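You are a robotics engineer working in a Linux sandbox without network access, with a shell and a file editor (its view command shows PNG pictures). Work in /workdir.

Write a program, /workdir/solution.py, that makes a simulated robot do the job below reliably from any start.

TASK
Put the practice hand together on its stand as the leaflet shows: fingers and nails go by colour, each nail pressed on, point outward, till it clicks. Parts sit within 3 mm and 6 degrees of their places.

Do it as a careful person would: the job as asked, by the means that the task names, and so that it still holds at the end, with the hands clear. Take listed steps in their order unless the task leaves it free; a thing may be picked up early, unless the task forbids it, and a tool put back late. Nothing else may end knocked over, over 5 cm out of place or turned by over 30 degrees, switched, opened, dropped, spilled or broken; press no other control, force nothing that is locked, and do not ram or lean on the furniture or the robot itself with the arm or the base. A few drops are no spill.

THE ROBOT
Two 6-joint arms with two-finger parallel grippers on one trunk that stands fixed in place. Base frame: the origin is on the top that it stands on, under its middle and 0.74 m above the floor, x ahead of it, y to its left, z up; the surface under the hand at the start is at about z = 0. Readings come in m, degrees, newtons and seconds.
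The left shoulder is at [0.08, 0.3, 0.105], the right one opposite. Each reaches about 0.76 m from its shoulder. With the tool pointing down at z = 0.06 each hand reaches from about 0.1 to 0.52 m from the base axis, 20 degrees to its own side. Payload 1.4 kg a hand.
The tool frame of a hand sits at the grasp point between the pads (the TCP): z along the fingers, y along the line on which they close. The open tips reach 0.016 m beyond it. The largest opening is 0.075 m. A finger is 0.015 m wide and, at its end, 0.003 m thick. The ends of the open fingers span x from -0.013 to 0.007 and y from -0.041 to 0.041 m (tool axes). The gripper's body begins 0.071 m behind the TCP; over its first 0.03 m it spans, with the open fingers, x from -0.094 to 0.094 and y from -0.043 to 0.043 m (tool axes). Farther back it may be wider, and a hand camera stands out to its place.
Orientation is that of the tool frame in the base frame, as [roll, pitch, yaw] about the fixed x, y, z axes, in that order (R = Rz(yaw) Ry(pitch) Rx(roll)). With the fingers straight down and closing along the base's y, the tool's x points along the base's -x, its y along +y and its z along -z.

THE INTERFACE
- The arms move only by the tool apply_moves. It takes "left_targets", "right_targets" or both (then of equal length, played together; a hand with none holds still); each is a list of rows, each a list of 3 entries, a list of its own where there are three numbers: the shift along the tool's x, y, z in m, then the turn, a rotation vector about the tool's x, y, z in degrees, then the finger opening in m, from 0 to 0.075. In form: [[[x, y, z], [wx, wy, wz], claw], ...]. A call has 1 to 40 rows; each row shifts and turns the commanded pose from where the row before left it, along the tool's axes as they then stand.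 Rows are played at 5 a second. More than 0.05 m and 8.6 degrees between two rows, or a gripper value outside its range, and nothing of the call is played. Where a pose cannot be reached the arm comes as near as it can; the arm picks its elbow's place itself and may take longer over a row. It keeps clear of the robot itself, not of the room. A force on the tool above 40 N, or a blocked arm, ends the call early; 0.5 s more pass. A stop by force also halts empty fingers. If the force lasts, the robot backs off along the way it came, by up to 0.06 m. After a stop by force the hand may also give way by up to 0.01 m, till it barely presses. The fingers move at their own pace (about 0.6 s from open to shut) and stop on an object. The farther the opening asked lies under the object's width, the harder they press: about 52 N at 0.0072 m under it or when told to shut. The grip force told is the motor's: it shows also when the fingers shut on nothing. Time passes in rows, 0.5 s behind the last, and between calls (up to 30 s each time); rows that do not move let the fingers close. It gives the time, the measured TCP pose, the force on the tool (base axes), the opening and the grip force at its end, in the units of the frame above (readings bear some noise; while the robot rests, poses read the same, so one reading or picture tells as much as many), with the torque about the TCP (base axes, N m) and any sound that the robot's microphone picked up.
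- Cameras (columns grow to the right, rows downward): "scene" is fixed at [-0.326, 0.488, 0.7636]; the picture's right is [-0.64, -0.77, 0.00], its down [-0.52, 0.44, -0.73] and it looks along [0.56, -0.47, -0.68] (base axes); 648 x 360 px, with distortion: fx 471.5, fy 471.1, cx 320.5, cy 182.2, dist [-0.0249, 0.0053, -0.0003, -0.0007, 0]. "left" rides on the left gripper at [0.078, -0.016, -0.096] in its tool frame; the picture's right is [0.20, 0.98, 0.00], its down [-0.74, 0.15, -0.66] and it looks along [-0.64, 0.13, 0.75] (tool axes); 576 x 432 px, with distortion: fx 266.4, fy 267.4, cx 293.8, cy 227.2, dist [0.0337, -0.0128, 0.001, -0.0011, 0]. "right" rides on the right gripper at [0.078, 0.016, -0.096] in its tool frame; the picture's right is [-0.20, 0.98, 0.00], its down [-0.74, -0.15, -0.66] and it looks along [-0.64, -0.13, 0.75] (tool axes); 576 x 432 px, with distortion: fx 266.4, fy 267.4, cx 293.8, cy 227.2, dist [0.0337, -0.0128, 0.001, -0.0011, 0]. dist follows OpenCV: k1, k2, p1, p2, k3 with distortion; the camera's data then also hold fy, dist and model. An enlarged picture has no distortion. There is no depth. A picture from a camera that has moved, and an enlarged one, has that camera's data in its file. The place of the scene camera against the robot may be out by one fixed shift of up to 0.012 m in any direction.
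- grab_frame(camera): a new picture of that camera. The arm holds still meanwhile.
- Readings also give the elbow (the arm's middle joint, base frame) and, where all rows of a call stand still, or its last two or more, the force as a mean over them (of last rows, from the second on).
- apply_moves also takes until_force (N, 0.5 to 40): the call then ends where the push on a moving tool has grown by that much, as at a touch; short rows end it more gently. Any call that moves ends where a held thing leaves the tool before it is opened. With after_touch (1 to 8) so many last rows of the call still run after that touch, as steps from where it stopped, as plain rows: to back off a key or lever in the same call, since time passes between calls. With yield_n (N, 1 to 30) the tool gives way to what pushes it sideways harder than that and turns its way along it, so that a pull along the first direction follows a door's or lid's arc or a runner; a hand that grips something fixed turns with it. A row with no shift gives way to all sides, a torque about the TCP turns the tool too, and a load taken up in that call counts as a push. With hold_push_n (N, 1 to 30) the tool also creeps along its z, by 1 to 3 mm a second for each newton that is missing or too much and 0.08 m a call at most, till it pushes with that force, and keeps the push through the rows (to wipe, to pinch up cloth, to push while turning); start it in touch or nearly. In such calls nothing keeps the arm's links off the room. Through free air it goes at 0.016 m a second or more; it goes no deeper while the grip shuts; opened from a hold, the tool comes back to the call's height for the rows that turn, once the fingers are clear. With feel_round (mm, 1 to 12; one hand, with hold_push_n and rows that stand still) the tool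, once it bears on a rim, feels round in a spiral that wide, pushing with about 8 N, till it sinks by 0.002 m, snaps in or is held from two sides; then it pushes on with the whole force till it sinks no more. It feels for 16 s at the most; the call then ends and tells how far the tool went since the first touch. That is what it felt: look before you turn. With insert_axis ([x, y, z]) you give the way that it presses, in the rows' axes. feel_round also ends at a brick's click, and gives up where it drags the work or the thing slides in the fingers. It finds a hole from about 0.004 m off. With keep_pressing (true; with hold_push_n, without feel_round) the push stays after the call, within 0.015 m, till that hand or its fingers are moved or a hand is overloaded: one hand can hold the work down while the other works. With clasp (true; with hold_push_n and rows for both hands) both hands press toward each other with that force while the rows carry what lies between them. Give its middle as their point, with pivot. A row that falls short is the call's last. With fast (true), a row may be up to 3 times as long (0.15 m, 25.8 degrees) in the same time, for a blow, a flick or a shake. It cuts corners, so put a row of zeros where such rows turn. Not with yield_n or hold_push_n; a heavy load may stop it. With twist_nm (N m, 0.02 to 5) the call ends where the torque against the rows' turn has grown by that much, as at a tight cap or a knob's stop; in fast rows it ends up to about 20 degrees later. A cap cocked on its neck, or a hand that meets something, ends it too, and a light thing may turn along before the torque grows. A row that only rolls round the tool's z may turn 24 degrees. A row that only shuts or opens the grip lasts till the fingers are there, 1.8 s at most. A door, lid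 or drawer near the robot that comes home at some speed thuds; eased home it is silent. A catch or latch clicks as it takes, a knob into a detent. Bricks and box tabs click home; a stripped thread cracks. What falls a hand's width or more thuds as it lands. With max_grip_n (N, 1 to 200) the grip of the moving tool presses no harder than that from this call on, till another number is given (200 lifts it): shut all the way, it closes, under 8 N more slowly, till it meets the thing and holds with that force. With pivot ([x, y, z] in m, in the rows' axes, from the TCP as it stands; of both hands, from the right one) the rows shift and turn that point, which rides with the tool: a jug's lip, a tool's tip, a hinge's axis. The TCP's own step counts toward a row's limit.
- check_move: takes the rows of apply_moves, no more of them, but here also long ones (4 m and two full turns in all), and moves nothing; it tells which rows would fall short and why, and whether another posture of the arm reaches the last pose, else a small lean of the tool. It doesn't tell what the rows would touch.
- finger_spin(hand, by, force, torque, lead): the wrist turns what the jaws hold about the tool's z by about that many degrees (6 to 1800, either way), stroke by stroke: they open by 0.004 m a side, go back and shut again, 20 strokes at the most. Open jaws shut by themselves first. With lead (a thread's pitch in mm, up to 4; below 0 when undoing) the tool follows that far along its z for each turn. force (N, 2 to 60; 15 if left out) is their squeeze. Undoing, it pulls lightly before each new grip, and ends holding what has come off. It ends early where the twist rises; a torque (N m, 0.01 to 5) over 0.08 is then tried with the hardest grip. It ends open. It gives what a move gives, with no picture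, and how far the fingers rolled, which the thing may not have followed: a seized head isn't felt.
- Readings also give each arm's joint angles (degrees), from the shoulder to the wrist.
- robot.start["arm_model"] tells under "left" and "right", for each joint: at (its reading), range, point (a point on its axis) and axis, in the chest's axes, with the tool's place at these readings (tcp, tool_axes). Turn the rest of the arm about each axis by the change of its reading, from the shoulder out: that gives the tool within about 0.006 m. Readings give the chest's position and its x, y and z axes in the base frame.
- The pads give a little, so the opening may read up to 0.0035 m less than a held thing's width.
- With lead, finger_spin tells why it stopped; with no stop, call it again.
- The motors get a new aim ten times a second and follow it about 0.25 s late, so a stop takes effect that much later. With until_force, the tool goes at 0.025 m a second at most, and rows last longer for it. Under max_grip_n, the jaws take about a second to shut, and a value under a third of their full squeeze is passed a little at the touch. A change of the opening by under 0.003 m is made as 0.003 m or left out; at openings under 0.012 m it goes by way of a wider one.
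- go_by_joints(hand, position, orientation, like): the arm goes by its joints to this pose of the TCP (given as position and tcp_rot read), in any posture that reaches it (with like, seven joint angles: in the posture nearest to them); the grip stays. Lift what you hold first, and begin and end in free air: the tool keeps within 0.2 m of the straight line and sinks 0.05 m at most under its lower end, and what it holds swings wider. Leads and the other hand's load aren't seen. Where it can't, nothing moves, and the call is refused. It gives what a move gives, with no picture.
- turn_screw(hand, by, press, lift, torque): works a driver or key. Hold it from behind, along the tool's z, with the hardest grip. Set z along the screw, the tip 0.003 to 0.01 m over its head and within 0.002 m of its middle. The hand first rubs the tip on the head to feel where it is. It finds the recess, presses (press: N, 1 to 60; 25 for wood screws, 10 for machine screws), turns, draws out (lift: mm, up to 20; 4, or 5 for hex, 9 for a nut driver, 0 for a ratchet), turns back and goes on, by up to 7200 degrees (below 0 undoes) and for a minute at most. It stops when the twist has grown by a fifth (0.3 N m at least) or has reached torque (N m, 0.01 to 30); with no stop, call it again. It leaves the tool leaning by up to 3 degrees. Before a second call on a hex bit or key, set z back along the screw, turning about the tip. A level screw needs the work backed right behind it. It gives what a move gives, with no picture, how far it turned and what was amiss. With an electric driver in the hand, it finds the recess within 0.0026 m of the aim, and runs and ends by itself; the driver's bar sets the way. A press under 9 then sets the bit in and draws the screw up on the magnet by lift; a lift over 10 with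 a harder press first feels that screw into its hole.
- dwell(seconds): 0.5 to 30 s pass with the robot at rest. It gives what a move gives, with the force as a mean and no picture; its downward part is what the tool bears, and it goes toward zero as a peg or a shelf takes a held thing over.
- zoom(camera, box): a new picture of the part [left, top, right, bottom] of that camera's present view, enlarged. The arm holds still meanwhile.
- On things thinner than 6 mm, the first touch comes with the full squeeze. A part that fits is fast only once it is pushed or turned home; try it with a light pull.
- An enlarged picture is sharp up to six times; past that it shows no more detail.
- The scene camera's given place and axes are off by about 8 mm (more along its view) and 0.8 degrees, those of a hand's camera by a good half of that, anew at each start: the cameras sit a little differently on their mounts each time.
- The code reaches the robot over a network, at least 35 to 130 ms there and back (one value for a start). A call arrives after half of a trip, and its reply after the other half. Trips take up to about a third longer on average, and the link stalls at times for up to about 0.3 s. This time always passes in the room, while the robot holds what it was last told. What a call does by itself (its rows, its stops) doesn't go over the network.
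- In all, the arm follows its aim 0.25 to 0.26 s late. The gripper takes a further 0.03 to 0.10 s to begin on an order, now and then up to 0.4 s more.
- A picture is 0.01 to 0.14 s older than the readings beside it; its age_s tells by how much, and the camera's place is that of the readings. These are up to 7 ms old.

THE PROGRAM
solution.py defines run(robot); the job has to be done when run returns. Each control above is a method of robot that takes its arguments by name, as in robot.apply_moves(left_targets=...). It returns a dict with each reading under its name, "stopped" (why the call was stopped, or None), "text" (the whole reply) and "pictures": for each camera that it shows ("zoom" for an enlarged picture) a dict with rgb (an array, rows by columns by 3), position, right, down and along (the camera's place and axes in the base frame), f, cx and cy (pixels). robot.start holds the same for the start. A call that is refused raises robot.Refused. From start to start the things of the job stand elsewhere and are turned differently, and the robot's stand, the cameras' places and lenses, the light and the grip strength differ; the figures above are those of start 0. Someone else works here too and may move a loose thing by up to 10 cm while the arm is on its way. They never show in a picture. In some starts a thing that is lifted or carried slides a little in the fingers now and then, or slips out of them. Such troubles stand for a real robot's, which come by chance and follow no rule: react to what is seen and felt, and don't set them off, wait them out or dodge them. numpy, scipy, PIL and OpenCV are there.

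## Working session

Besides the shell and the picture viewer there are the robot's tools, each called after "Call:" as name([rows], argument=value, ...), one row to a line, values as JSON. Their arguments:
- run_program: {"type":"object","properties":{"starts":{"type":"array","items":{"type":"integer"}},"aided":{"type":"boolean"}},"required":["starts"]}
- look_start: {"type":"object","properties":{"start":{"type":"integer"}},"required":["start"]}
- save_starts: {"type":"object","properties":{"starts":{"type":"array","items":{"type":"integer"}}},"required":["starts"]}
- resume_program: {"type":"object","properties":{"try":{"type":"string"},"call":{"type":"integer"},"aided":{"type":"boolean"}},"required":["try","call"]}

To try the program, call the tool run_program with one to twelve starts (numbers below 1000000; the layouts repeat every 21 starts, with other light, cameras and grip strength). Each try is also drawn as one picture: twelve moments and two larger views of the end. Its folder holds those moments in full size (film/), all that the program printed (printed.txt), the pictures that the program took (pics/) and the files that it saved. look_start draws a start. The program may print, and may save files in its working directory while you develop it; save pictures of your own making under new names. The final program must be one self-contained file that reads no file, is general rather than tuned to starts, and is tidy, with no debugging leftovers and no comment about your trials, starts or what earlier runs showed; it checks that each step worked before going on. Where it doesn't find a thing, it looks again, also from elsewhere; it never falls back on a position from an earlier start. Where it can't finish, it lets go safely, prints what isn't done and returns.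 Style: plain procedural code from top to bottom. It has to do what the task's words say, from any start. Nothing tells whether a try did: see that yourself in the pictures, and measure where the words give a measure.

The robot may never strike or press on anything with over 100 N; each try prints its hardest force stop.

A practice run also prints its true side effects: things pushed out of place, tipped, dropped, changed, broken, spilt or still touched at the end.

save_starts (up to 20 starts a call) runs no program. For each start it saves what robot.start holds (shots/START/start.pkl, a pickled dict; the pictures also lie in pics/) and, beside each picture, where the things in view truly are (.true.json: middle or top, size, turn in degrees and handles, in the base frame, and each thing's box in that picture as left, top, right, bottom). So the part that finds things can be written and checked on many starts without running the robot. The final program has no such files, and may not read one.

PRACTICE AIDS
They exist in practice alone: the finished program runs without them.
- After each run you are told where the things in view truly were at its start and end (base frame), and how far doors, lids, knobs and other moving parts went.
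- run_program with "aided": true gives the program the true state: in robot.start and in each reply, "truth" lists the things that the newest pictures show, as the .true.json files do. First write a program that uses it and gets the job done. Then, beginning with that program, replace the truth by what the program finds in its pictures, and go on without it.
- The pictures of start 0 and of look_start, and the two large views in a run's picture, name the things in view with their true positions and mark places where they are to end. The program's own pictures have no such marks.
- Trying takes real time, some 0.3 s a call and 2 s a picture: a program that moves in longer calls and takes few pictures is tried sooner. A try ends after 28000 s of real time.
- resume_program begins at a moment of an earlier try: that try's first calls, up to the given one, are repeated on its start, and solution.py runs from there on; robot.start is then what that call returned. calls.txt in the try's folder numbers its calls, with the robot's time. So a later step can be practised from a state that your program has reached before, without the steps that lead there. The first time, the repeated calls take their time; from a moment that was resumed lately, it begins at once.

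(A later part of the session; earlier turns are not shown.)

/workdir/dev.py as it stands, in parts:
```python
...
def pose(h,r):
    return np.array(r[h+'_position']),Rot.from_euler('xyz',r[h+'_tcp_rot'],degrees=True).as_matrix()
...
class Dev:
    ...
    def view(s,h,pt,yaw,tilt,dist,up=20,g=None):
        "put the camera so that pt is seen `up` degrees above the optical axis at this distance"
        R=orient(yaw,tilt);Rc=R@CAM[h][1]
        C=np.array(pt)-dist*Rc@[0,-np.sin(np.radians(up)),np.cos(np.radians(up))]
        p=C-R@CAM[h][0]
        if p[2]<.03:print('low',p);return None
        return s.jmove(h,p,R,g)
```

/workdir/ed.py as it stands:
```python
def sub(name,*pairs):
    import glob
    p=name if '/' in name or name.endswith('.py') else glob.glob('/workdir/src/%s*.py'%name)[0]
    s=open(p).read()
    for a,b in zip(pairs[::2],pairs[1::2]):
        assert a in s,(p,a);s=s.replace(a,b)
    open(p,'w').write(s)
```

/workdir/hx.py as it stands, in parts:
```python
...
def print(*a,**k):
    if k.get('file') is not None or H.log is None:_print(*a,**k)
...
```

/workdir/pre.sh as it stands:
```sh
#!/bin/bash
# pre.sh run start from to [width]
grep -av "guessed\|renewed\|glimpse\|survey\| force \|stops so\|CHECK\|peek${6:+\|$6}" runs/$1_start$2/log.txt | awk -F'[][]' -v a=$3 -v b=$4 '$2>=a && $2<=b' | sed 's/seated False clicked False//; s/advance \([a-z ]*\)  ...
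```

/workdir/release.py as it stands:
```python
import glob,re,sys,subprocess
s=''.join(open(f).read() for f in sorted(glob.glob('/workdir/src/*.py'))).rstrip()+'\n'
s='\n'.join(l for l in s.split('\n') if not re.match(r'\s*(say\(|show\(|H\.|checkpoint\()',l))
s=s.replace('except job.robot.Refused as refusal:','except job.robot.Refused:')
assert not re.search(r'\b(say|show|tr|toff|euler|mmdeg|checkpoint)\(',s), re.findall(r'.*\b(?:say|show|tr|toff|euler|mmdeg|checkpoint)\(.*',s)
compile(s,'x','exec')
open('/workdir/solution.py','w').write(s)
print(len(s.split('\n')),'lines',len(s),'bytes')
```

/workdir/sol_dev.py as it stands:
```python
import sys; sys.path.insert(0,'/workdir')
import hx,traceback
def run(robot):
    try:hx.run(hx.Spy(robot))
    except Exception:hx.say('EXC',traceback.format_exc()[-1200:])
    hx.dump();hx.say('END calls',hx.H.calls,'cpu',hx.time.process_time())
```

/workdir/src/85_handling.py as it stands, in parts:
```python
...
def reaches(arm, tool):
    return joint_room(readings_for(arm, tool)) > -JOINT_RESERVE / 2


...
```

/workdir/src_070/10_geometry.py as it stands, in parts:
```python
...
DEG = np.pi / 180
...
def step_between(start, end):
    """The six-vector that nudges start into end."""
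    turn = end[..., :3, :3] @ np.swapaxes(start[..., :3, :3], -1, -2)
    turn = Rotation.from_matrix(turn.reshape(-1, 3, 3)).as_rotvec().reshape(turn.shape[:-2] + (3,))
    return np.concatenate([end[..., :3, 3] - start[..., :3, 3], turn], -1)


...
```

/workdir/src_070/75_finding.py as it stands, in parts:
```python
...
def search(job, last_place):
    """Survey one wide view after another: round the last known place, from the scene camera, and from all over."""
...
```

Call:
run_program(starts=[563,2117,2201,2222,2243], aided=true)

```text
start 563: the program ran to its end; ended at 541 s after 277 calls; force stops 0; side effects: ph nail1 is still touched; picture: runs/073_start563/film.png
truly, at the start (base frame, m): hand stand middle [0.398, -0.196, 0.015], turned 134.0 degrees; practice palm middle [0.243, -0.004, 0.011], turned -39.0 degrees; red ball thumb middle [0.53, -0.506, 0.008], turned 168.0 degrees; yellow ball finger middle [0.313, -0.398, 0.008], turned 168.0 degrees; green ball finger middle [0.484, -0.632, 0.008], turned 143.0 degrees; blue ball finger middle [0.357, -0.492, 0.008], turned 47.0 degrees; purple ball finger middle [0.438, -0.459, 0.008], turned 156.0 degrees; red almond nail middle [0.532, -0.329, 0.02], turned 135.0 degrees; yellow almond nail middle [0.718, -0.337, 0.006], turned 110.0 degrees; green almond nail middle [0.484, -0.392, 0.006], turned 169.0 degrees; blue almond nail middle [0.599, -0.219, 0.006], turned -139.0 degrees; purple almond nail middle [0.564, -0.445, 0.006], turned -130.0 degrees; leaflet middle [0.556, 0.057, 0.133], turned -44.0 degrees; cotton bud pot middle [0.065, 0.631, 0.048], turned -45.0 degrees
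truly, at the end (base frame, m): hand stand middle [0.398, -0.196, 0.015], turned 134.0 degrees; practice palm middle [0.243, -0.004, 0.011], turned -39.0 degrees; red ball thumb middle [0.53, -0.506, 0.008], turned 168.0 degrees; yellow ball finger middle [0.313, -0.398, 0.008], turned 168.0 degrees; green ball finger middle [0.484, -0.632, 0.008], turned 143.0 degrees; blue ball finger middle [0.357, -0.492, 0.008], turned 47.0 degrees; purple ball finger middle [0.438, -0.459, 0.008], turned 156.0 degrees; red almond nail middle [0.529, -0.328, 0.02], turned 135.0 degrees; yellow almond nail middle [0.607, -0.344, 0.025], turned 152.0 degrees; green almond nail middle [0.484, -0.392, 0.006], turned 169.0 degrees; blue almond nail middle [0.599, -0.219, 0.006], turned -139.0 degrees; purple almond nail middle [0.564, -0.445, 0.006], turned -130.0 degrees; tip holder middle [0.565, -0.358, 0.01], turned 135.0 degrees; leaflet middle [0.556, 0.057, 0.133], turned -44.0 degrees; tall glass middle [1.017, -0.324, 0.075], turned -45.0 degrees; art brush middle [1.018, -0.304, 0.125], turned 50.0 degrees

start 2117: the program ran to its end; ended at 577 s after 312 calls; force stops 0; side effects: ph nail1 is still touched; picture: runs/073_start2117/film.png
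truly, at the start (base frame, m): hand stand middle [0.398, -0.196, 0.015], turned 134.0 degrees; practice palm middle [0.243, -0.004, 0.011], turned -39.0 degrees; red ball thumb middle [0.53, -0.506, 0.008], turned 168.0 degrees; yellow ball finger middle [0.313, -0.398, 0.008], turned 168.0 degrees; green ball finger middle [0.484, -0.632, 0.008], turned 143.0 degrees; blue ball finger middle [0.357, -0.492, 0.008], turned 47.0 degrees; purple ball finger middle [0.438, -0.459, 0.008], turned 156.0 degrees; red almond nail middle [0.532, -0.329, 0.02], turned 135.0 degrees; yellow almond nail middle [0.718, -0.337, 0.006], turned 110.0 degrees; green almond nail middle [0.484, -0.392, 0.006], turned 169.0 degrees; blue almond nail middle [0.599, -0.219, 0.006], turned -139.0 degrees; purple almond nail middle [0.564, -0.445, 0.006], turned -130.0 degrees; leaflet middle [0.556, 0.057, 0.133], turned -44.0 degrees; cotton bud pot middle [0.065, 0.631, 0.048], turned -45.0 degrees
truly, at the end (base frame, m): hand stand middle [0.398, -0.196, 0.015], turned 134.0 degrees; practice palm middle [0.243, -0.004, 0.011], turned -39.0 degrees; red ball thumb middle [0.53, -0.506, 0.008], turned 168.0 degrees; yellow ball finger middle [0.313, -0.398, 0.008], turned 168.0 degrees; green ball finger middle [0.484, -0.632, 0.008], turned 143.0 degrees; blue ball finger middle [0.357, -0.492, 0.008], turned 47.0 degrees; purple ball finger middle [0.438, -0.459, 0.008], turned 156.0 degrees; red almond nail middle [0.53, -0.329, 0.02], turned 134.0 degrees; yellow almond nail middle [0.625, -0.345, 0.027], turned -59.0 degrees; green almond nail middle [0.484, -0.392, 0.006], turned 169.0 degrees; purple almond nail middle [0.564, -0.445, 0.006], turned -130.0 degrees; tip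 holder middle [0.565, -0.36, 0.01], turned 134.0 degrees; tall glass middle [1.017, -0.324, 0.075], turned -45.0 degrees; leaflet middle [0.556, 0.057, 0.133], turned -44.0 degrees; art brush middle [1.018, -0.304, 0.125], turned 50.0 degrees; art brush middle [1.031, -0.306, 0.126], turned 53.0 degrees

start 2201: the program ran to its end; ended at 400 s after 230 calls; force stops 0; side effects: ph nail1 is still touched; picture: runs/073_start2201/film.png
truly, at the start (base frame, m): hand stand middle [0.398, -0.196, 0.015], turned 134.0 degrees; practice palm middle [0.243, -0.004, 0.011], turned -39.0 degrees; red ball thumb middle [0.53, -0.506, 0.008], turned 168.0 degrees; yellow ball finger middle [0.313, -0.398, 0.008], turned 168.0 degrees; green ball finger middle [0.484, -0.632, 0.008], turned 143.0 degrees; blue ball finger middle [0.357, -0.492, 0.008], turned 47.0 degrees; purple ball finger middle [0.438, -0.459, 0.008], turned 156.0 degrees; red almond nail middle [0.532, -0.329, 0.02], turned 135.0 degrees; yellow almond nail middle [0.718, -0.337, 0.006], turned 110.0 degrees; green almond nail middle [0.484, -0.392, 0.006], turned 169.0 degrees; blue almond nail middle [0.599, -0.219, 0.006], turned -139.0 degrees; purple almond nail middle [0.564, -0.445, 0.006], turned -130.0 degrees; leaflet middle [0.556, 0.057, 0.133], turned -44.0 degrees; cotton bud pot middle [0.065, 0.631, 0.048], turned -45.0 degrees
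truly, at the end (base frame, m): hand stand middle [0.398, -0.196, 0.015], turned 134.0 degrees; practice palm middle [0.243, -0.004, 0.011], turned -39.0 degrees; red ball thumb middle [0.53, -0.506, 0.008], turned 168.0 degrees; yellow ball finger middle [0.313, -0.398, 0.008], turned 168.0 degrees; green ball finger middle [0.484, -0.632, 0.008], turned 143.0 degrees; blue ball finger middle [0.357, -0.492, 0.008], turned 47.0 degrees; purple ball finger middle [0.438, -0.459, 0.008], turned 156.0 degrees; red almond nail middle [0.532, -0.329, 0.02], turned 135.0 degrees; yellow almond nail middle [0.653, -0.347, 0.017], turned 151.0 degrees; green almond nail middle [0.484, -0.392, 0.006], turned 169.0 degrees; blue almond nail middle [0.599, -0.219, 0.006], turned -139.0 degrees; purple almond nail middle [0.564, -0.445, 0.006], turned -130.0 degrees; tip holder middle [0.567, -0.359, 0.01], turned 135.0 degrees; tall glass middle [1.017, -0.324, 0.075], turned -45.0 degrees; art brush middle [1.018, -0.304, 0.125], turned 50.0 degrees; art brush middle [1.031, -0.306, 0.126], turned 53.0 degrees

start 2222: the program ran to its end; ended at 572 s after 307 calls; force stops 0; side effects: ph nail1 is still touched; picture: runs/073_start2222/film.png
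truly, at the start (base frame, m): hand stand middle [0.398, -0.196, 0.015], turned 134.0 degrees; practice palm middle [0.243, -0.004, 0.011], turned -39.0 degrees; red ball thumb middle [0.53, -0.506, 0.008], turned 168.0 degrees; yellow ball finger middle [0.313, -0.398, 0.008], turned 168.0 degrees; green ball finger middle [0.484, -0.632, 0.008], turned 143.0 degrees; blue ball finger middle [0.357, -0.492, 0.008], turned 47.0 degrees; purple ball finger middle [0.438, -0.459, 0.008], turned 156.0 degrees; red almond nail middle [0.532, -0.329, 0.02], turned 135.0 degrees; yellow almond nail middle [0.718, -0.337, 0.006], turned 110.0 degrees; green almond nail middle [0.484, -0.392, 0.006], turned 169.0 degrees; blue almond nail middle [0.599, -0.219, 0.006], turned -139.0 degrees; purple almond nail middle [0.564, -0.445, 0.006], turned -130.0 degrees; leaflet middle [0.556, 0.057, 0.133], turned -44.0 degrees; cotton bud pot middle [0.065, 0.631, 0.048], turned -45.0 degrees
truly, at the end (base frame, m): hand stand middle [0.398, -0.196, 0.015], turned 134.0 degrees; practice palm middle [0.243, -0.004, 0.011], turned -39.0 degrees; red ball thumb middle [0.53, -0.506, 0.008], turned 168.0 degrees; yellow ball finger middle [0.313, -0.398, 0.008], turned 168.0 degrees; green ball finger middle [0.484, -0.632, 0.008], turned 143.0 degrees; blue ball finger middle [0.357, -0.492, 0.008], turned 47.0 degrees; purple ball finger middle [0.438, -0.459, 0.008], turned 156.0 degrees; red almond nail middle [0.532, -0.329, 0.02], turned 135.0 degrees; yellow almond nail middle [0.658, -0.332, 0.032], turned 165.0 degrees; green almond nail middle [0.484, -0.392, 0.006], turned 169.0 degrees; purple almond nail middle [0.564, -0.445, 0.006], turned -130.0 degrees;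 tip holder middle [0.567, -0.359, 0.01], turned 135.0 degrees; tall glass middle [1.017, -0.324, 0.075], turned -45.0 degrees; art brush middle [1.018, -0.304, 0.125], turned 50.0 degrees; art brush middle [1.031, -0.306, 0.126], turned 53.0 degrees; art brush middle [1.036, -0.334, 0.126], turned -27.0 degrees

start 2243: the program ran to its end; ended at 869 s after 467 calls; force stops 0; side effects: none; picture: runs/073_start2243/film.png
truly, at the start (base frame, m): hand stand middle [0.398, -0.196, 0.015], turned 134.0 degrees; practice palm middle [0.243, -0.004, 0.011], turned -39.0 degrees; red ball thumb middle [0.53, -0.506, 0.008], turned 168.0 degrees; yellow ball finger middle [0.313, -0.398, 0.008], turned 168.0 degrees; green ball finger middle [0.484, -0.632, 0.008], turned 143.0 degrees; blue ball finger middle [0.357, -0.492, 0.008], turned 47.0 degrees; purple ball finger middle [0.438, -0.459, 0.008], turned 156.0 degrees; red almond nail middle [0.532, -0.329, 0.02], turned 135.0 degrees; yellow almond nail middle [0.718, -0.337, 0.006], turned 110.0 degrees; green almond nail middle [0.484, -0.392, 0.006], turned 169.0 degrees; blue almond nail middle [0.599, -0.219, 0.006], turned -139.0 degrees; purple almond nail middle [0.564, -0.445, 0.006], turned -130.0 degrees; leaflet middle [0.556, 0.057, 0.133], turned -44.0 degrees; cotton bud pot middle [0.065, 0.631, 0.048], turned -45.0 degrees
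truly, at the end (base frame, m): hand stand middle [0.398, -0.196, 0.015], turned 134.0 degrees; red ball thumb middle [0.53, -0.506, 0.008], turned 168.0 degrees; yellow ball finger middle [0.313, -0.398, 0.008], turned 168.0 degrees; green ball finger middle [0.484, -0.632, 0.008], turned 143.0 degrees; blue ball finger middle [0.357, -0.492, 0.008], turned 47.0 degrees; purple ball finger middle [0.438, -0.459, 0.008], turned 156.0 degrees; red almond nail middle [0.532, -0.329, 0.02], turned 135.0 degrees; yellow almond nail middle [0.714, -0.345, 0.005], turned -180.0 degrees; green almond nail middle [0.484, -0.392, 0.006], turned 169.0 degrees; purple almond nail middle [0.564, -0.445, 0.006], turned -130.0 degrees; tip holder middle [0.567, -0.36, 0.01], turned 135.0 degrees; tall glass middle [1.017, -0.324, 0.075], turned -45.0 degrees; art brush middle [1.018, -0.304, 0.125], turned 50.0 degrees; art brush middle [1.031, -0.306, 0.126], turned 53.0 degrees; art brush middle [1.036, -0.334, 0.126], turned -27.0 degrees; art brush middle [1.039, -0.322, 0.126], turned 5.0 degrees
```

```bash
cd /workdir && cp release_7.py solution.py; for s in 563 2117 2201 2222 2243; do echo "== $s"; sed -n '/CHECKPOINT/,$p' runs/073_start$s/log.txt | grep -a "pinch\|rake\|SETBACK\|EXC\|STOPPED\|Error\|placed\|pick\|shut" | sed 's/  */ /g; s/\.[0-9]*//g; s/\[ /[/g; s/ \]/]/g; s/^\[[0-9]*\] //; s/rake right \(.*\) roll.*cost[^[]*\[[^ ]* [^ ]* \([^ ]*\).*/R \1 e\2/; s/raked \[[^ ]* [^ ]* \([^ ]*\)\] T \[\([^ ]* [^ ]*\).*tilt/z\1 -> \2 t/; s/\(pinch\) right \(merit [^ ]*\).*/\1 \2/; s/\(pick\).*/\1/; s/\(shut [0-9]*\).*/\1/; s/placed T/\nplaced/' | uniq | cut -c1-70 | tr '\n' ';' | sed 's/;placed/\nplaced/g'; echo; done
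```

```text
== 563
R [-131 47 0] lean 46 e44;z11 -> 625 -307 t 41;pinch merit 1;shut 27;
placed [738 -368 5] yaw -65 tilt 42;R [-59 -10 0] lean 52 e41;SETBACK the right arm cannot reach;R [-145 67 0] lean 49 e40;z4 -> 713 -361 t 42;R [-94 34 0] lean 43 e47;z7 -> 640 -330 t 42;pinch merit 1;shut 27;
placed [721 -326 6] yaw -88 tilt 170;R [-135 36 0] lean 46 e46;z3 -> 710 -327 t 170;R [-135 36 0] lean 43 e48;z3 -> 638 -321 t 42;pinch merit 1;shut 27;
placed [727 -377 6] yaw 71 tilt 170;R [-126 59 0] lean 46 e41;z3 -> 608 -344 t 170;pick;shut 14;
== 2117
R [-131 47 0] lean 46 e47;z6 -> 616 -299 t 42;pinch merit 1;shut 27;
placed [712 -415 5] yaw -73 tilt 42;R [-36 16 0] lean 46 e49;z9 -> 695 -418 t 42;pinch merit 0;shut 27;
placed [715 -332 6] yaw -111 tilt 170;R [-135 36 0] lean 43 e45;z7 -> 713 -331 t 170;R [-135 36 0] lean 43 e47;z13 -> 611 -297 t 170;pinch merit 0;shut 27;
placed [716 -398 6] yaw 84 tilt 170;R [-72 33 0] lean 46 e48;z2 -> 649 -379 t 170;pinch merit 0;SETBACK something is in the way of the right hand;pinch merit -0;SETBACK the yellow nail is not where it was;pinch merit 0;SETBACK something is in the way of the right hand;SETBACK the right arm was held up;pinch merit -0;SETBACK the right arm cannot reach;R [-68 98 0] lean 55 e42;z2 -> 622 -345 t 42;pinch merit 1;shut 27;
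== 2201
R [-150 54 0] lean 43 e45;z3 -> 693 -311 t 42;R [-115 31 0] lean 37 e50;z-0 -> 567 -305 t 42;pinch merit 1;shut 27;
placed [718 -379 5] yaw -109 tilt 42;R [-90 42 0] lean 46 e47;z3 -> 651 -377 t 42;pinch merit 1;shut 27;
placed [689 -408 5] yaw 74 tilt 42;pinch merit -1;shut 5;
placed [728 -377 5] yaw 145 tilt 42;R [-94 34 0] lean 46 e43;z8 -> 658 -347 t 42;pinch merit 1;shut 27;
== 2222
R [-135 36 0] lean 46 e45;z5 -> 601 -319 t 42;pinch merit 1;shut 27;
placed [710 -397 6] yaw -98 tilt 24;R [-72 33 0] lean 43 e47;z10 -> 660 -375 t 24;pinch merit 1;shut 14;
placed [692 -396 5] yaw -43 tilt 42;R [-36 16 0] lean 37 e45;z7 -> 669 -388 t 42;R [-113 113 0] lean 52 e42;z6 -> 596 -296 t 42;pinch merit 1;shut 27;
placed [713 -388 5] yaw 53 tilt 42;R [-94 34 0] lean 46 e48;SETBACK something is in the way of the right hand;R [-39 -3 0] lean 43 e42;z10 -> 699 -382 t 42;R [-40 0 0] lean 40 e47;z7 -> 676 -381 t 42;R [-52 30 0] lean 34 e49;z1 -> 683 -349 t 42;R [-77 20 0] lean 34 e47;z3 -> 658 -331 t 42;pinch merit 1;shut 27;
== 2243
R [-135 36 0] lean 43 e48;z7 -> 715 -337 t 24;R [-131 47 0] lean 43 e50;z4 -> 714 -331 t 42;R [-115 31 0] lean 40 e47;z-1 -> 680 -342 t 42;R [-77 20 0] lean 31 e44;SETBACK something is in the way of the right hand;R [-60 0 0] lean 34 e52;z4 -> 655 -343 t 170;pinch merit -1;shut 0;SETBACK the jaws missed the yellow nail;R [-40 0 0] lean 31 e50;z5 -> 644 -350 t 170;pinch merit -1;shut 2;
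placed [714 -395 6] yaw 147 tilt 170;R [-39 3 0] lean 40 e43;SETBACK something is in the way of the right hand;R [-37 13 0] lean 40 e47;z6 -> 711 -394 t 170;R [-56 20 0] lean 40 e48;z-2 -> 651 -372 t 170;pinch merit -1;STOPPED stopped in row 15 (right hand): the held thing left the tool; ;SETBACK the right arm stopped short;R [-34 20 0] lean 37 e45;z-1 -> 620 -362 t 170;pick;shut 14;
placed [764 -345 5] yaw 27 tilt 42;R [-58 -15 0] lean 58 e38;z6 -> 756 -349 t 42;R [-78 -13 0] lean 58 e42;SETBACK something is in the way of the right hand;R [-56 20 0] lean 58 e39;z2 -> 733 -314 t 42;R [-135 36 0] lean 49 e47;z3 -> 652 -267 t 170;R [-98 17 0] lean 28 e52;z3 -> 562 -263 t 171;pick;shut 2;
placed [714 -345 5] yaw -180 tilt 42;
```

```bash
cd /workdir && ./pre.sh 070 550 1020 1110 130 home; echo; ./pre.sh 070 569 1170 1270 130 home; echo; ./pre.sh 070 572 1150 1215 130 home
```

```text
[1020] shut 27.09 T [327. -101. 6.] yaw 98 tilt 42
[1021] fit 173 green nail m0.97 n60 s1.0
[1021] lifted T [327. -101. 29.] yaw 98 tilt 42 27.09
[1021] deliver [-6.9 0.7 9.1 -2. -2.5 137.6] seat 2.5 rest 4.9 [377. 37. 0. 0.]
[1027] SWUNG [1.8 -0.2 -0.7 0.2 7.2 -0.1] T [378. 36. 57.] yaw 12 tilt 1
[1027] fit 174 green nail m0.86 n54 s0.5
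[1037] fit 175 green nail m0.60 n43 s2.3
[1045] examine green nail True 3.16 lead 0.57 [373.6 35.5 5.1 5. 0.1 -41.9] T [372. 36. 5.] yaw 5 tilt 42
[1045] adv T [372. 36. 5.] yaw 5 tilt 42
[1045] pinch left merit 2.0 opening 37 [7.6 -0.1 8.6 -0.4 0. -139.6] [[0.6 0. 2.1]]
[1066] fit 177 green nail m1.00 n72 s1.2
[1068] fit 178 green nail m0.99 n71 s0.5
[1070] down [-0.5 -0.3 -0.3 0.4 -0.1 -0.1] T [372. 36. 5.] yaw 5 tilt 42
[1072] shut 27.09 T [372. 36. 5.] yaw 5 tilt 42
[1073] SWUNG [0.5 0.4 -0.4 1. -24.3 -0.2] T [369. 38. 27.] yaw 5 tilt 42
[1073] fit 179 green nail m0.95 n53 s0.3
[1073] lifted T [369. 38. 27.] yaw 5 tilt 42 27.09
[1073] deliver [10.1 -0.7 4. -1.5 1.1 -114.6] seat inf rest 9.0 [361. 121. 0. -24.]
[1079] fit 180 green nail m0.93 n52 s0.9
[1088] fit 181 green nail m0.19 n14 s3.3
[1098] examine green nail True 2.41 lead 0.39 [354.5 123.4 5.4 91.7 -24.3 0.3] T [353. 124. 6.] yaw 91 tilt 24
[1098] adv T [353. 124. 6.] yaw 91 tilt 24
[1098] pick left [-2.3 -2.1 16.4 -90. 8. 171.] cost 1.1
[1107] fit 183 green nail m0.94 n68 s0.9
[1108] fit 184 green nail m0.92 n66 s0.8

[1174] fit 179 blue nail m1.00 n72 s2.0
[1175] fit 180 blue nail m0.96 n69 s0.7
[1180] down [0.1 0.3 -0.1 0.6 0.2 0.2] T [287. -80. 11.] yaw -167 tilt 42
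[1182] shut 27.3 T [287. -79. 11.] yaw -167 tilt 42
[1183] fit 181 blue nail m0.95 n56 s1.0
[1183] lifted T [288. -77. 35.] yaw -167 tilt 42 27.3
[1183] deliver [-7.8 1. 8. 177.3 1.6 -138.] seat inf rest 4.1 [175. -15. 0. 0.]
[1188] SWUNG [0.5 -0. -0.8 1. -25.5 -2.5] T [173. -16. 51.] yaw -121 tilt 1
[1188] fit 182 blue nail m0.93 n56 s0.4
[1188] adv T [173. -16. 51.] yaw -121 tilt 1
[1188] deliver [-9.9 1.2 2.9 175.5 -0.7 -111.4] seat inf rest 9.7 [155. 13. 0. 30.]
[1192] fit 183 blue nail m0.93 n55 s0.7
[1202] fit 184 blue nail m0.74 n53 s7.9
[1212] examine blue nail True 2.47 lead 0.21 [157.9 18.2 5.1 -140.6 -1.3 -44.7] T [158. 18. 5.] yaw -141 tilt 42
[1212] adv T [158. 18. 5.] yaw -141 tilt 42
[1212] pinch left merit 2.0 opening 38 [8. 0. 8.4 0.2 -0. -137.9] [[0.8 0. 2.1]]
[1230] fit 186 blue nail m1.00 n72 s1.4
[1231] fit 187 blue nail m1.00 n72 s0.6
[1234] down [-0.3 0.3 -0.4 0.4 0. 0.1] T [158. 18. 5.] yaw -141 tilt 42
[1236] shut 27.09 T [158. 18. 5.] yaw -141 tilt 42
[1237] SWUNG [1. 0.2 -0.7 -2.1 -23.6 -0.1] T [158. 18. 27.] yaw -141 tilt 42
[1237] fit 188 blue nail m0.98 n57 s0.3
[1237] lifted T [158. 18. 27.] yaw -141 tilt 42 27.09
[1237] deliver [10.1 0.3 3. 2.2 -2.1 -113.5] seat inf rest 9.8 [207. 127. 0. -30.]
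[1242] fit 189 blue nail m0.95 n54 s0.5
[1252] fit 190 blue nail m1.00 n72 s2.5
[1252] review blue nail [-338.5 -30. -11.6 -22.6 -13.1 -97.5] TRUE off [-333. -34. -15.2 -100.] tilt 1
[1252] adv T [207. 130. 6.] yaw -117 tilt 1
[1252] pick left [-2.2 -1.4 15.6 90. -8. 180.] cost 0.6
[1260] fit 191 blue nail m0.87 n58 s2.2
[1261] fit 192 blue nail m0.82 n56 s1.1
[1265] SETBACK the left arm stopped short
[1268] adv T [208. 130. 5.] yaw -116 tilt 42
[1268] pick left [-2.2 -1.4 15.6 90. -8. 180.] cost 1.6

[1154] examine blue nail True 2.51 lead 0.33 [373.6 -92.9 10.3 108.3 1. 42.1] T [375. -93. 11.] yaw 108 tilt 42
[1154] fit 178 tip holder m0.77 n34 s1.4
[1154] adv T [375. -93. 11.] yaw 108 tilt 42
[1154] pinch right merit 1.6 opening 44 [-7.3 0.1 9.9 -0.2 -0.6 137.] [[-1.6 0. 2.2]]
[1168] fit 179 blue nail m1.00 n63 s1.7
[1170] fit 180 blue nail m0.97 n63 s1.0
[1172] down [-0.5 0.2 -0.1 -0. 0. 0.2] T [375. -93. 11.] yaw 108 tilt 42
[1174] shut 27.0 T [373. -94. 11.] yaw 108 tilt 42
[1175] SWUNG [0. -0.1 -0. -0.1 -3.3 0.1] T [373. -94. 34.] yaw 108 tilt 42
[1175] fit 181 blue nail m0.76 n47 s3.9
[1175] lifted T [373. -94. 34.] yaw 108 tilt 42 27.0
[1175] deliver [-9.5 0.2 10.2 -1.2 -1.2 125.5] seat inf rest 5.5 [305. -145. 0. 6.]
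[1179] SWUNG [-0.7 -0.2 -2. -0.9 19. -1.] T [305. -146. 55.] yaw 100 tilt 7
[1179] fit 182 blue nail m0.88 n46 s0.3
[1179] adv T [305. -146. 55.] yaw 100 tilt 7
[1179] deliver [-10.6 0.7 5.3 -3.4 -0.4 106.3] seat inf rest 9.8 [239. -11. 0. 30.]
[1184] SWUNG [-0.2 0.1 2. -1.2 -24.8 0.2] T [241. -13. 54.] yaw 116 tilt 4
[1184] fit 183 blue nail m0.86 n54 s0.4
[1184] adv T [241. -13. 54.] yaw 116 tilt 4
[1184] deliver [-9.4 0.9 10.4 -4.6 -1.2 131.3] seat inf rest 4.9 [191. 5. 0. 6.]
[1188] fit 184 blue nail m0.86 n54 s0.7
[1198] fit 185 blue nail m0.78 n56 s1.8
[1198] review blue nail [149.1 -146.9 -16.6 14.5 2.7 -120.3] TRUE off [149.3 -155.1 -15.2 -129.] tilt 0
[1198] adv T [192. 2. 6.] yaw 127 tilt 0
[1198] pick left [0. -1.4 15.1 90. 0. 180.] cost 0.0
[1215] fit 186 blue nail m0.90 n65 s2.3
```

```bash
cd /workdir && sed -n '/^\[163[0-9]\]/,/DONE purple nail/p' runs/070_start571/log.txt | grep -av " force \|home" | sed 's/  */ /g; s/\[ /[/g' | cut -c1-130; echo; sed -n '/^\[127[0-9]\]/,/DONE blue nail/p' runs/070_start572/log.txt | grep -av " force \|home" | sed 's/  */ /g; s/\[ /[/g' | cut -c1-130; echo; sed -n '/^\[90[0-9]\]/,/DONE yellow nail/p' runs/070_start550/log.txt | grep -av " force \|home" | sed 's/  */ /g; s/\[ /[/g' | cut -c1-130 | head -24
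```

```text
[1633] step 7 False [-0.6 0.2 4.1 1.3 -0.8 0.2] TRUE off [-0.2 -0.6 5.8 -0. ] tilt 1
[1637] step 10 False [-0.3 0.1 4.3 1.5 -0.4 0.3] TRUE off [-0.2 -0.6 4.8 0. ] tilt 2
[1641] step 12.5 False [-0. 0.1 1.7 1.8 -1.1 0.5] TRUE off [0.7 -0.1 3.8 0. ] tilt 2
[1641] fit 293 left purple nail m0.86 n24 s0.5 [-0.1 -0.2 0.1 0.3 -0.5 0.3]
[1646] step 15 False [-0.2 -0. 2.2 2.3 -1.7 0.9] TRUE off [-0.2 -0.6 3.8 0. ] tilt 2
[1646] fit 294 left purple nail m0.89 n25 s0.3 [-0.1 -0.1 0.2 0.1 -0.2 0.2]
[1651] step 18 False [-0.4 -0.5 2.6 2.6 -1.5 1.1] TRUE off [-0.2 -0.6 3.8 0. ] tilt 2
[1651] fit 295 left purple nail m0.93 n25 s0.4 [-0.1 -0.1 0.1 -0.3 0.1 0.1]
[1656] step 22 False [-0.9 -0.6 1.9 2.4 -1.7 1.1] TRUE off [0.3 -0.6 3.8 -1. ] tilt 2
[1656] fit 296 left purple nail m0.85 n23 s0.3 [-0.2 -0.2 0.2 -0.3 0.1 -0. ]
[1661] step 26 False [-0.7 -0.4 2.9 2.1 -2.1 1.2] TRUE off [0.3 -0.6 3.8 -1. ] tilt 2
[1661] fit 297 left purple nail m0.90 n27 s0.2 [0. 0. 0.1 -0.3 -0. -0.1]
[1667] step 30 False [-1.2 -1.3 5.7 2.1 -2.7 1.2] TRUE off [-0.2 -1. 4.9 -1. ] tilt 3
[1667] SWUNG [0.8 -0.2 -1.9 2.1 4.8 -0.5] T [573. 75. 28.] yaw -26 tilt 3
[1667] fit 298 left purple nail m0.75 n38 s0.4 [-0.1 -0.2 0.2 -0.3 -0.3 -0. ]
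[1667] pressed 0 0.5 False [-2.1 -3.5 7.8 -2.8 -5.1 -0.3] TRUE off [-0.2 -1. 4.9 -1. ] tilt 3
[1671] fit 299 left purple finger m0.96 n27 s1.2 [0. 0.3 -0.2 -0. -0.2 2.2]
[1671] fit 300 left purple nail m1.00 n55 s0.5 [0. -0.4 0.3 -1.1 -1.4 -0.6]
[1671] review purple nail [0.3 -0.2 2.1 -0.5 -1.6 -0.6] TRUE off [0.3 0.3 3.8 -1. ] tilt 3
[1671] advance purple nail [0.2 -0. 1.8 -0.2 -0.7 -0.5] seated True clicked False T [574. 76. 25.] yaw -26 tilt 3
[1673] fit 301 left purple finger m1.00 n32 s0.8 [0.2 0.4 0. 0. 0.1 0.3]
[1674] fit 302 left purple finger m1.00 n30 s0.5 [0.1 0.2 0. -0. 0. 0.1]
[1682] TEXT heard: snap
[1686] fit 303 left purple finger m0.85 n28 s0.7 [-0.4 0.1 -0.1 0. -0.1 -0.9]
[1686] fit 304 left purple nail m1.00 n56 s0.2 [-0.1 0.1 0.1 0.1 -0.1 -0.4]
[1686] review purple nail [-0.1 0.1 0. 0.1 0. -0.4] TRUE off [-0.2 0.3 1.8 -1. ] tilt 5
[1686] DONE purple nail TRUE off [-0.2 0.3 1.8 -1. ] tilt 5

[1272] step 22 False [0.2 0.3 1.5 -2.6 -1. -0.6] TRUE off [-0.5 -0.7 3.8 -1. ] tilt 3
[1272] fit 195 left blue nail m0.89 n24 s0.4 [-0.1 -0.1 0.2 -0.2 0.1 -0.2]
[1276] step 26 False [0.1 0.3 1.5 -2.6 -1.2 -0.8] TRUE off [-0.5 -0.7 3.8 -1. ] tilt 3
[1276] fit 196 left blue nail m0.89 n24 s0.3 [-0.1 -0. 0.1 -0.1 0.1 -0.1]
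[1281] step 30 False [0.2 0.1 1.8 -2.5 -1.4 -0.9] TRUE off [-1.1 -0.7 3.8 -0. ] tilt 3
[1281] SWUNG [-0.1 0.1 -0.4 -0.1 -4.5 -0.2] T [378. 109. 25.] yaw -105 tilt 3
[1281] fit 197 left blue nail m0.88 n23 s1.3 [-0.2 0.1 -0.4 0.8 3.7 0.5]
[1286] step 34 False [1. 0. 1.9 -1.5 -1.6 -1.2] TRUE off [-0.1 -0.5 3.8 -0. ] tilt 3
[1286] pressed 0 0.5 False [1. 0. 1.9 -1.5 -1.6 -1.2] TRUE off [-0.1 -0.5 3.8 -0. ] tilt 3
[1290] fit 198 left blue finger m0.97 n35 s1.1 [0. -0.7 -0. -0.1 -0.2 -1. ]
[1290] fit 199 left blue nail m0.98 n57 s1.1 [0.3 1. -0.2 -1.1 1.7 -0.3]
[1290] review blue nail [-0.8 -0.2 2.2 -1.2 -1.3 -0.4] TRUE off [-1.1 -0.7 3.8 -0. ] tilt 5
[1290] advance blue nail [-0.7 -0.2 2.2 -1. -0.8 -0.6] seated True clicked False T [378. 109. 25.] yaw -105 tilt 5
[1292] fit 200 left blue finger m0.97 n34 s1.2 [0.2 0.6 0. 0.1 0.1 0.2]
[1293] fit 201 left blue finger m1.00 n37 s0.6 [0.1 -0.3 0. 0. -0.1 0.1]
[1302] TEXT heard: snap
[1306] fit 202 left blue finger m0.81 n30 s0.3 [-0. 0. 0. 0. -0.1 0.5]
[1306] fit 203 left blue nail m1.00 n57 s0.8 [0.1 0.1 -0.5 -0.1 1.8 -0.3]
[1306] review blue nail [-0. -0.1 0.1 -1.3 -0.4 -0.3] TRUE off [-0.1 -0.5 -0.2 -0. ] tilt 2
[1306] DONE blue nail TRUE off [-0.1 -0.5 -0.2 -0. ] tilt 2

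[901] shut 14.4 T [171. 37. 6.] yaw -62 tilt 24
[902] fit 159 left yellow nail m0.82 n46 s0.6 [-0.1 0.2 0.3 -0.9 0.1 -1.4]
[902] deliver [0.3 -2. 15.4 -88.5 -0.3 171.4] seat 0.3 rest 2.3 [167. 3. -24. -0.]
[902] peek yellow nail 0.64 best 0 0.64
[907] fit 160 left yellow finger m0.96 n67 s0.7 [-0.6 -0.3 0.3 0.1 0.1 -0. ]
[910] SWUNG [0.8 0.2 -1.4 -3.3 0.1 -0.6] T [456. 93. 47.] yaw 27 tilt 2
[910] fit 161 left yellow nail m0.87 n46 s0.4 [0. 0. 0. 0.4 -0.6 0.1]
[910] fit 162 left yellow finger m0.85 n45 s0.7 [-0.4 0.2 0.1 0.1 0.1 0. ]
[915] fit 163 left yellow finger m0.96 n25 s1.1 [0.5 -0.1 0.5 -0. -0. 0.1]
[921] before [0.1 0.4 5.8 0.4 0.3 0.3] TRUE off [1. -0.5 6.8 1. ] tilt 3
[925] step 7 False [0.7 -0.2 5.2 0.5 0.4 0.3] TRUE off [0.4 -0.5 5.8 2. ] tilt 3
[929] step 10 False [0.4 -0. 4.2 0.9 0.5 0.2] TRUE off [0.4 -0.5 4.8 2. ] tilt 3
[933] step 12.5 False [-0.2 0.3 2.7 1. 0.5 0.2] TRUE off [0.1 -0.1 2.8 1. ] tilt 3
[933] fit 164 left yellow nail m0.84 n43 s0.6 [0.1 -0.2 -0.1 -0.4 1. -0. ]
[936] TEXT heard: snap
[938] step 15 True [-0.6 0.2 1.1 1. 1.5 0.2] TRUE off [0.1 -0.1 1.8 1. ] tilt 3
[938] pressed 0 0.5 True [-0.6 0.2 1.1 1. 1.5 0.2] TRUE off [0.1 -0.1 1.8 1. ] tilt 3
[941] fit 165 left yellow finger m0.83 n24 s1.3 [-0.7 -0.5 -0.2 0. -0.5 -1.1]
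[941] fit 166 left yellow nail m0.94 n68 s1.3 [-0. -0.8 0.8 1.1 1.5 1.1]
[941] review yellow nail [-0.3 -0.4 0.1 1.3 0.5 1. ] TRUE off [-0.5 -0.1 1.8 1. ] tilt 3
[941] DONE yellow nail TRUE off [-0.5 -0.1 1.8 1. ] tilt 3
```

```bash
cd /workdir && python3 - <<'E'
from ed import sub
sub('85','''    swung = best and best.quality > 0.09 + (fits[0].quality if fits[0] else 0)
    nail.pose, job.covariance = view.camera.pose @ best.pose if swung else held, known
''','''    better = best and best.quality > 0.09 + (fits[0].quality if fits[0] else 0)
    swung = better and abs(step_between(held, view.camera.pose @ best.pose)[4]) > 7 * DEG
    nail.pose, job.covariance = view.camera.pose @ best.pose if swung else held, known
''','''        if body.kind == "nail":
            follow_swing''','''        if body.kind == "nail" and abs(body.pose[Y, X]) > 0.8 and body.pose[Z, Z] < 0:
            follow_swing''','''"""A held nail may have swung farther than one fit reaches. Where it fits a view clearly better so, take it to lie so."""''',
'''"""A nail held by its sides may swing farther than one fit reaches. If it fits a view clearly better so, it lies so."""')
E
for d in runs/070_start*; do echo -n "${d##*start}: "; grep -a "DONE\|FAILED" $d/log.txt | tail -11 | python3 -c "
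import sys,re,numpy as np
o=[]
for l in sys.stdin:
    m=re.search(r'off \[(.*)\] tilt (\d+)',l)
    if not m:o.append('?');continue
    v=np.array(m[1].split(),float);z=v[2]-(1.3 if 'nail' in l else 0)
    o.append('%.1f/%d/t%s'%(np.linalg.norm([v[0],v[1],z]),abs(v[3]),m[2]))
print(' '.join(o))"; done
```

```text
550: 0.7/0/t0 1.0/0/t0 0.7/0/t0 0.9/1/t0 0.9/2/t0 0.5/0/t0 0.6/0/t0 0.9/0/t1 0.8/2/t2 0.9/0/t1 0.5/1/t0
551: 1.0/0/t0 0.6/0/t0 0.6/0/t0 1.7/0/t0 1.2/0/t0 0.8/0/t0 0.7/1/t2 0.7/1/t0 0.5/1/t0 0.8/1/t1 1.3/1/t2
563: 0.3/0/t0 0.8/0/t0 1.2/1/t0 0.8/0/t0 0.7/1/t0 0.8/0/t0 0.8/3/t1 419.5/9/t42 0.6/1/t0 1.0/1/t0 1.0/1/t0
564: 0.4/2/t0 1.2/2/t0 0.7/1/t0 0.7/0/t0 0.8/0/t0 0.6/2/t0 0.6/0/t0 1.0/3/t0 1.2/1/t1 0.7/0/t0 0.5/0/t0
565: 0.8/0/t0 0.8/0/t0 1.0/2/t0 0.6/0/t0 0.5/0/t0 1.0/1/t0 1.0/0/t0 0.9/2/t3 0.5/3/t1 0.9/1/t1 0.5/1/t3
566: 1.5/1/t0 1.3/0/t0 1.3/1/t0 1.2/0/t0 0.9/0/t0 1.6/1/t0 0.9/1/t1 0.8/1/t0 1.2/1/t1 0.6/1/t0 1.4/1/t2
567: 0.8/0/t0 0.7/0/t0 1.0/0/t0 0.6/0/t0 1.2/0/t0 1.2/0/t0 0.6/0/t0 0.7/0/t0 1.6/0/t0 1.0/0/t0 0.9/1/t2
568: 1.2/0/t0 0.8/1/t0 0.9/2/t0 1.0/0/t0 0.5/0/t0 0.8/1/t0 0.5/1/t1 0.6/1/t0 1.3/2/t0 1.1/2/t3 0.6/2/t1
569: 0.1/1/t0 1.1/0/t0 0.8/0/t0 0.8/1/t0 0.7/0/t0 0.8/1/t0 0.9/0/t2 0.7/1/t1 0.6/0/t0 0.7/3/t0 0.5/1/t1
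570: 0.1/0/t0 1.0/0/t0 0.7/1/t0 0.7/0/t0 1.0/2/t0 0.8/1/t0 0.9/1/t0 1.1/1/t0 1.3/1/t1 1.0/1/t0 1.6/0/t0
571: 0.9/1/t0 0.5/0/t0 0.6/1/t0 1.1/1/t0 1.0/1/t0 0.7/1/t0 0.7/0/t0 0.5/2/t1 0.7/0/t1 1.1/0/t0 1.2/0/t4
572: 1.0/0/t0 1.4/0/t0 0.6/0/t0 1.0/0/t0 0.9/1/t0 2.0/2/t0 0.7/1/t0 1.1/0/t0 0.6/1/t0 0.7/0/t0 0.6/1/t2  File "<stdin>", line 10
    '''"""A nail held by its sides may swing farther than one fit reaches. If it fits a view clearly better so, it lies so."""')
    ^
SyntaxError: unterminated triple-quoted string literal (detected at line 10)
```

```bash
cd /workdir && python3 - <<'E'
from ed import sub
sub('85','''    swung = best and best.quality > 0.09 + (fits[0].quality if fits[0] else 0)
''','''    better = best and best.quality > 0.09 + (fits[0].quality if fits[0] else 0)
    swung = better and abs(step_between(held, view.camera.pose @ best.pose)[4]) > 7 * DEG
''','''        if body.kind == "nail":
            follow_swing''','''        if body.kind == "nail" and abs(body.pose[Y, X]) > 0.8 and body.pose[Z, Z] < 0:
            follow_swing''','A held nail may have swung farther than one fit reaches. Where it fits a view clearly better so, take it to lie so.',
'A nail held by its sides may swing farther than one fit reaches. If it fits a view clearly better so, it lies so.')
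E
cat > q39.py <<'E'
import glob,re,collections,sys
c=collections.Counter()
for f in sorted(glob.glob('runs/06[3-9]*/log.txt')+glob.glob('runs/07*/log.txt')):
    L=open(f,errors='ignore').read().split('\n')
    D=[l for l in L if 'DONE' in l or 'FAILED' in l][-11:]
    if len(D)<11 or 'palm' not in D[0]:continue
    mode={};m=None;ph=''
    for l in L:
        if '] before' in l:m='jaws'
        if 'press_home' in l:m='home';ph=l
        g=re.search(r'DONE (\w+) nail',l)
        if g and g[1] not in mode:mode[g[1]]=(m,ph if m=='home' else '',l.split(']')[0])
    for l in D[6:]:
        g=re.search(r'DONE (\w+) nail TRUE off \[(.*)\] tilt (\d+)',l)
        if g:
            c[mode[g[1]][0],int(g[3])]+=1
            if int(g[3])>=4:print(f[5:-8],g[1],g[2],g[3],mode[g[1]])
print(sorted(c.items()))
E
python3 q39.py
```

```text
069_start551 red  0.3  0.3  1.8 -1.  5 ('jaws', '', '[672')
069_start552 purple  0.2 -0.5  1.8 -0.  4 ('jaws', '', '[1294')
070_start571 purple -1.1 -0.1  1.8 -0.  4 ('home', '[1671] press_home left [  -3.9   -2.    21.3   90.5  -20.  -178.4]', '[1686')
[(('home', 0), 30), (('home', 1), 7), (('home', 2), 3), (('home', 4), 1), (('jaws', 0), 47), (('jaws', 1), 52), (('jaws', 2), 19), (('jaws', 3), 8), (('jaws', 4), 1), (('jaws', 5), 1)]
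```

```bash
cd /workdir && python3 release.py && cp solution.py cand_8.py && cp sol_dev.py solution.py
```

```text
2799 lines 139185 bytes
```

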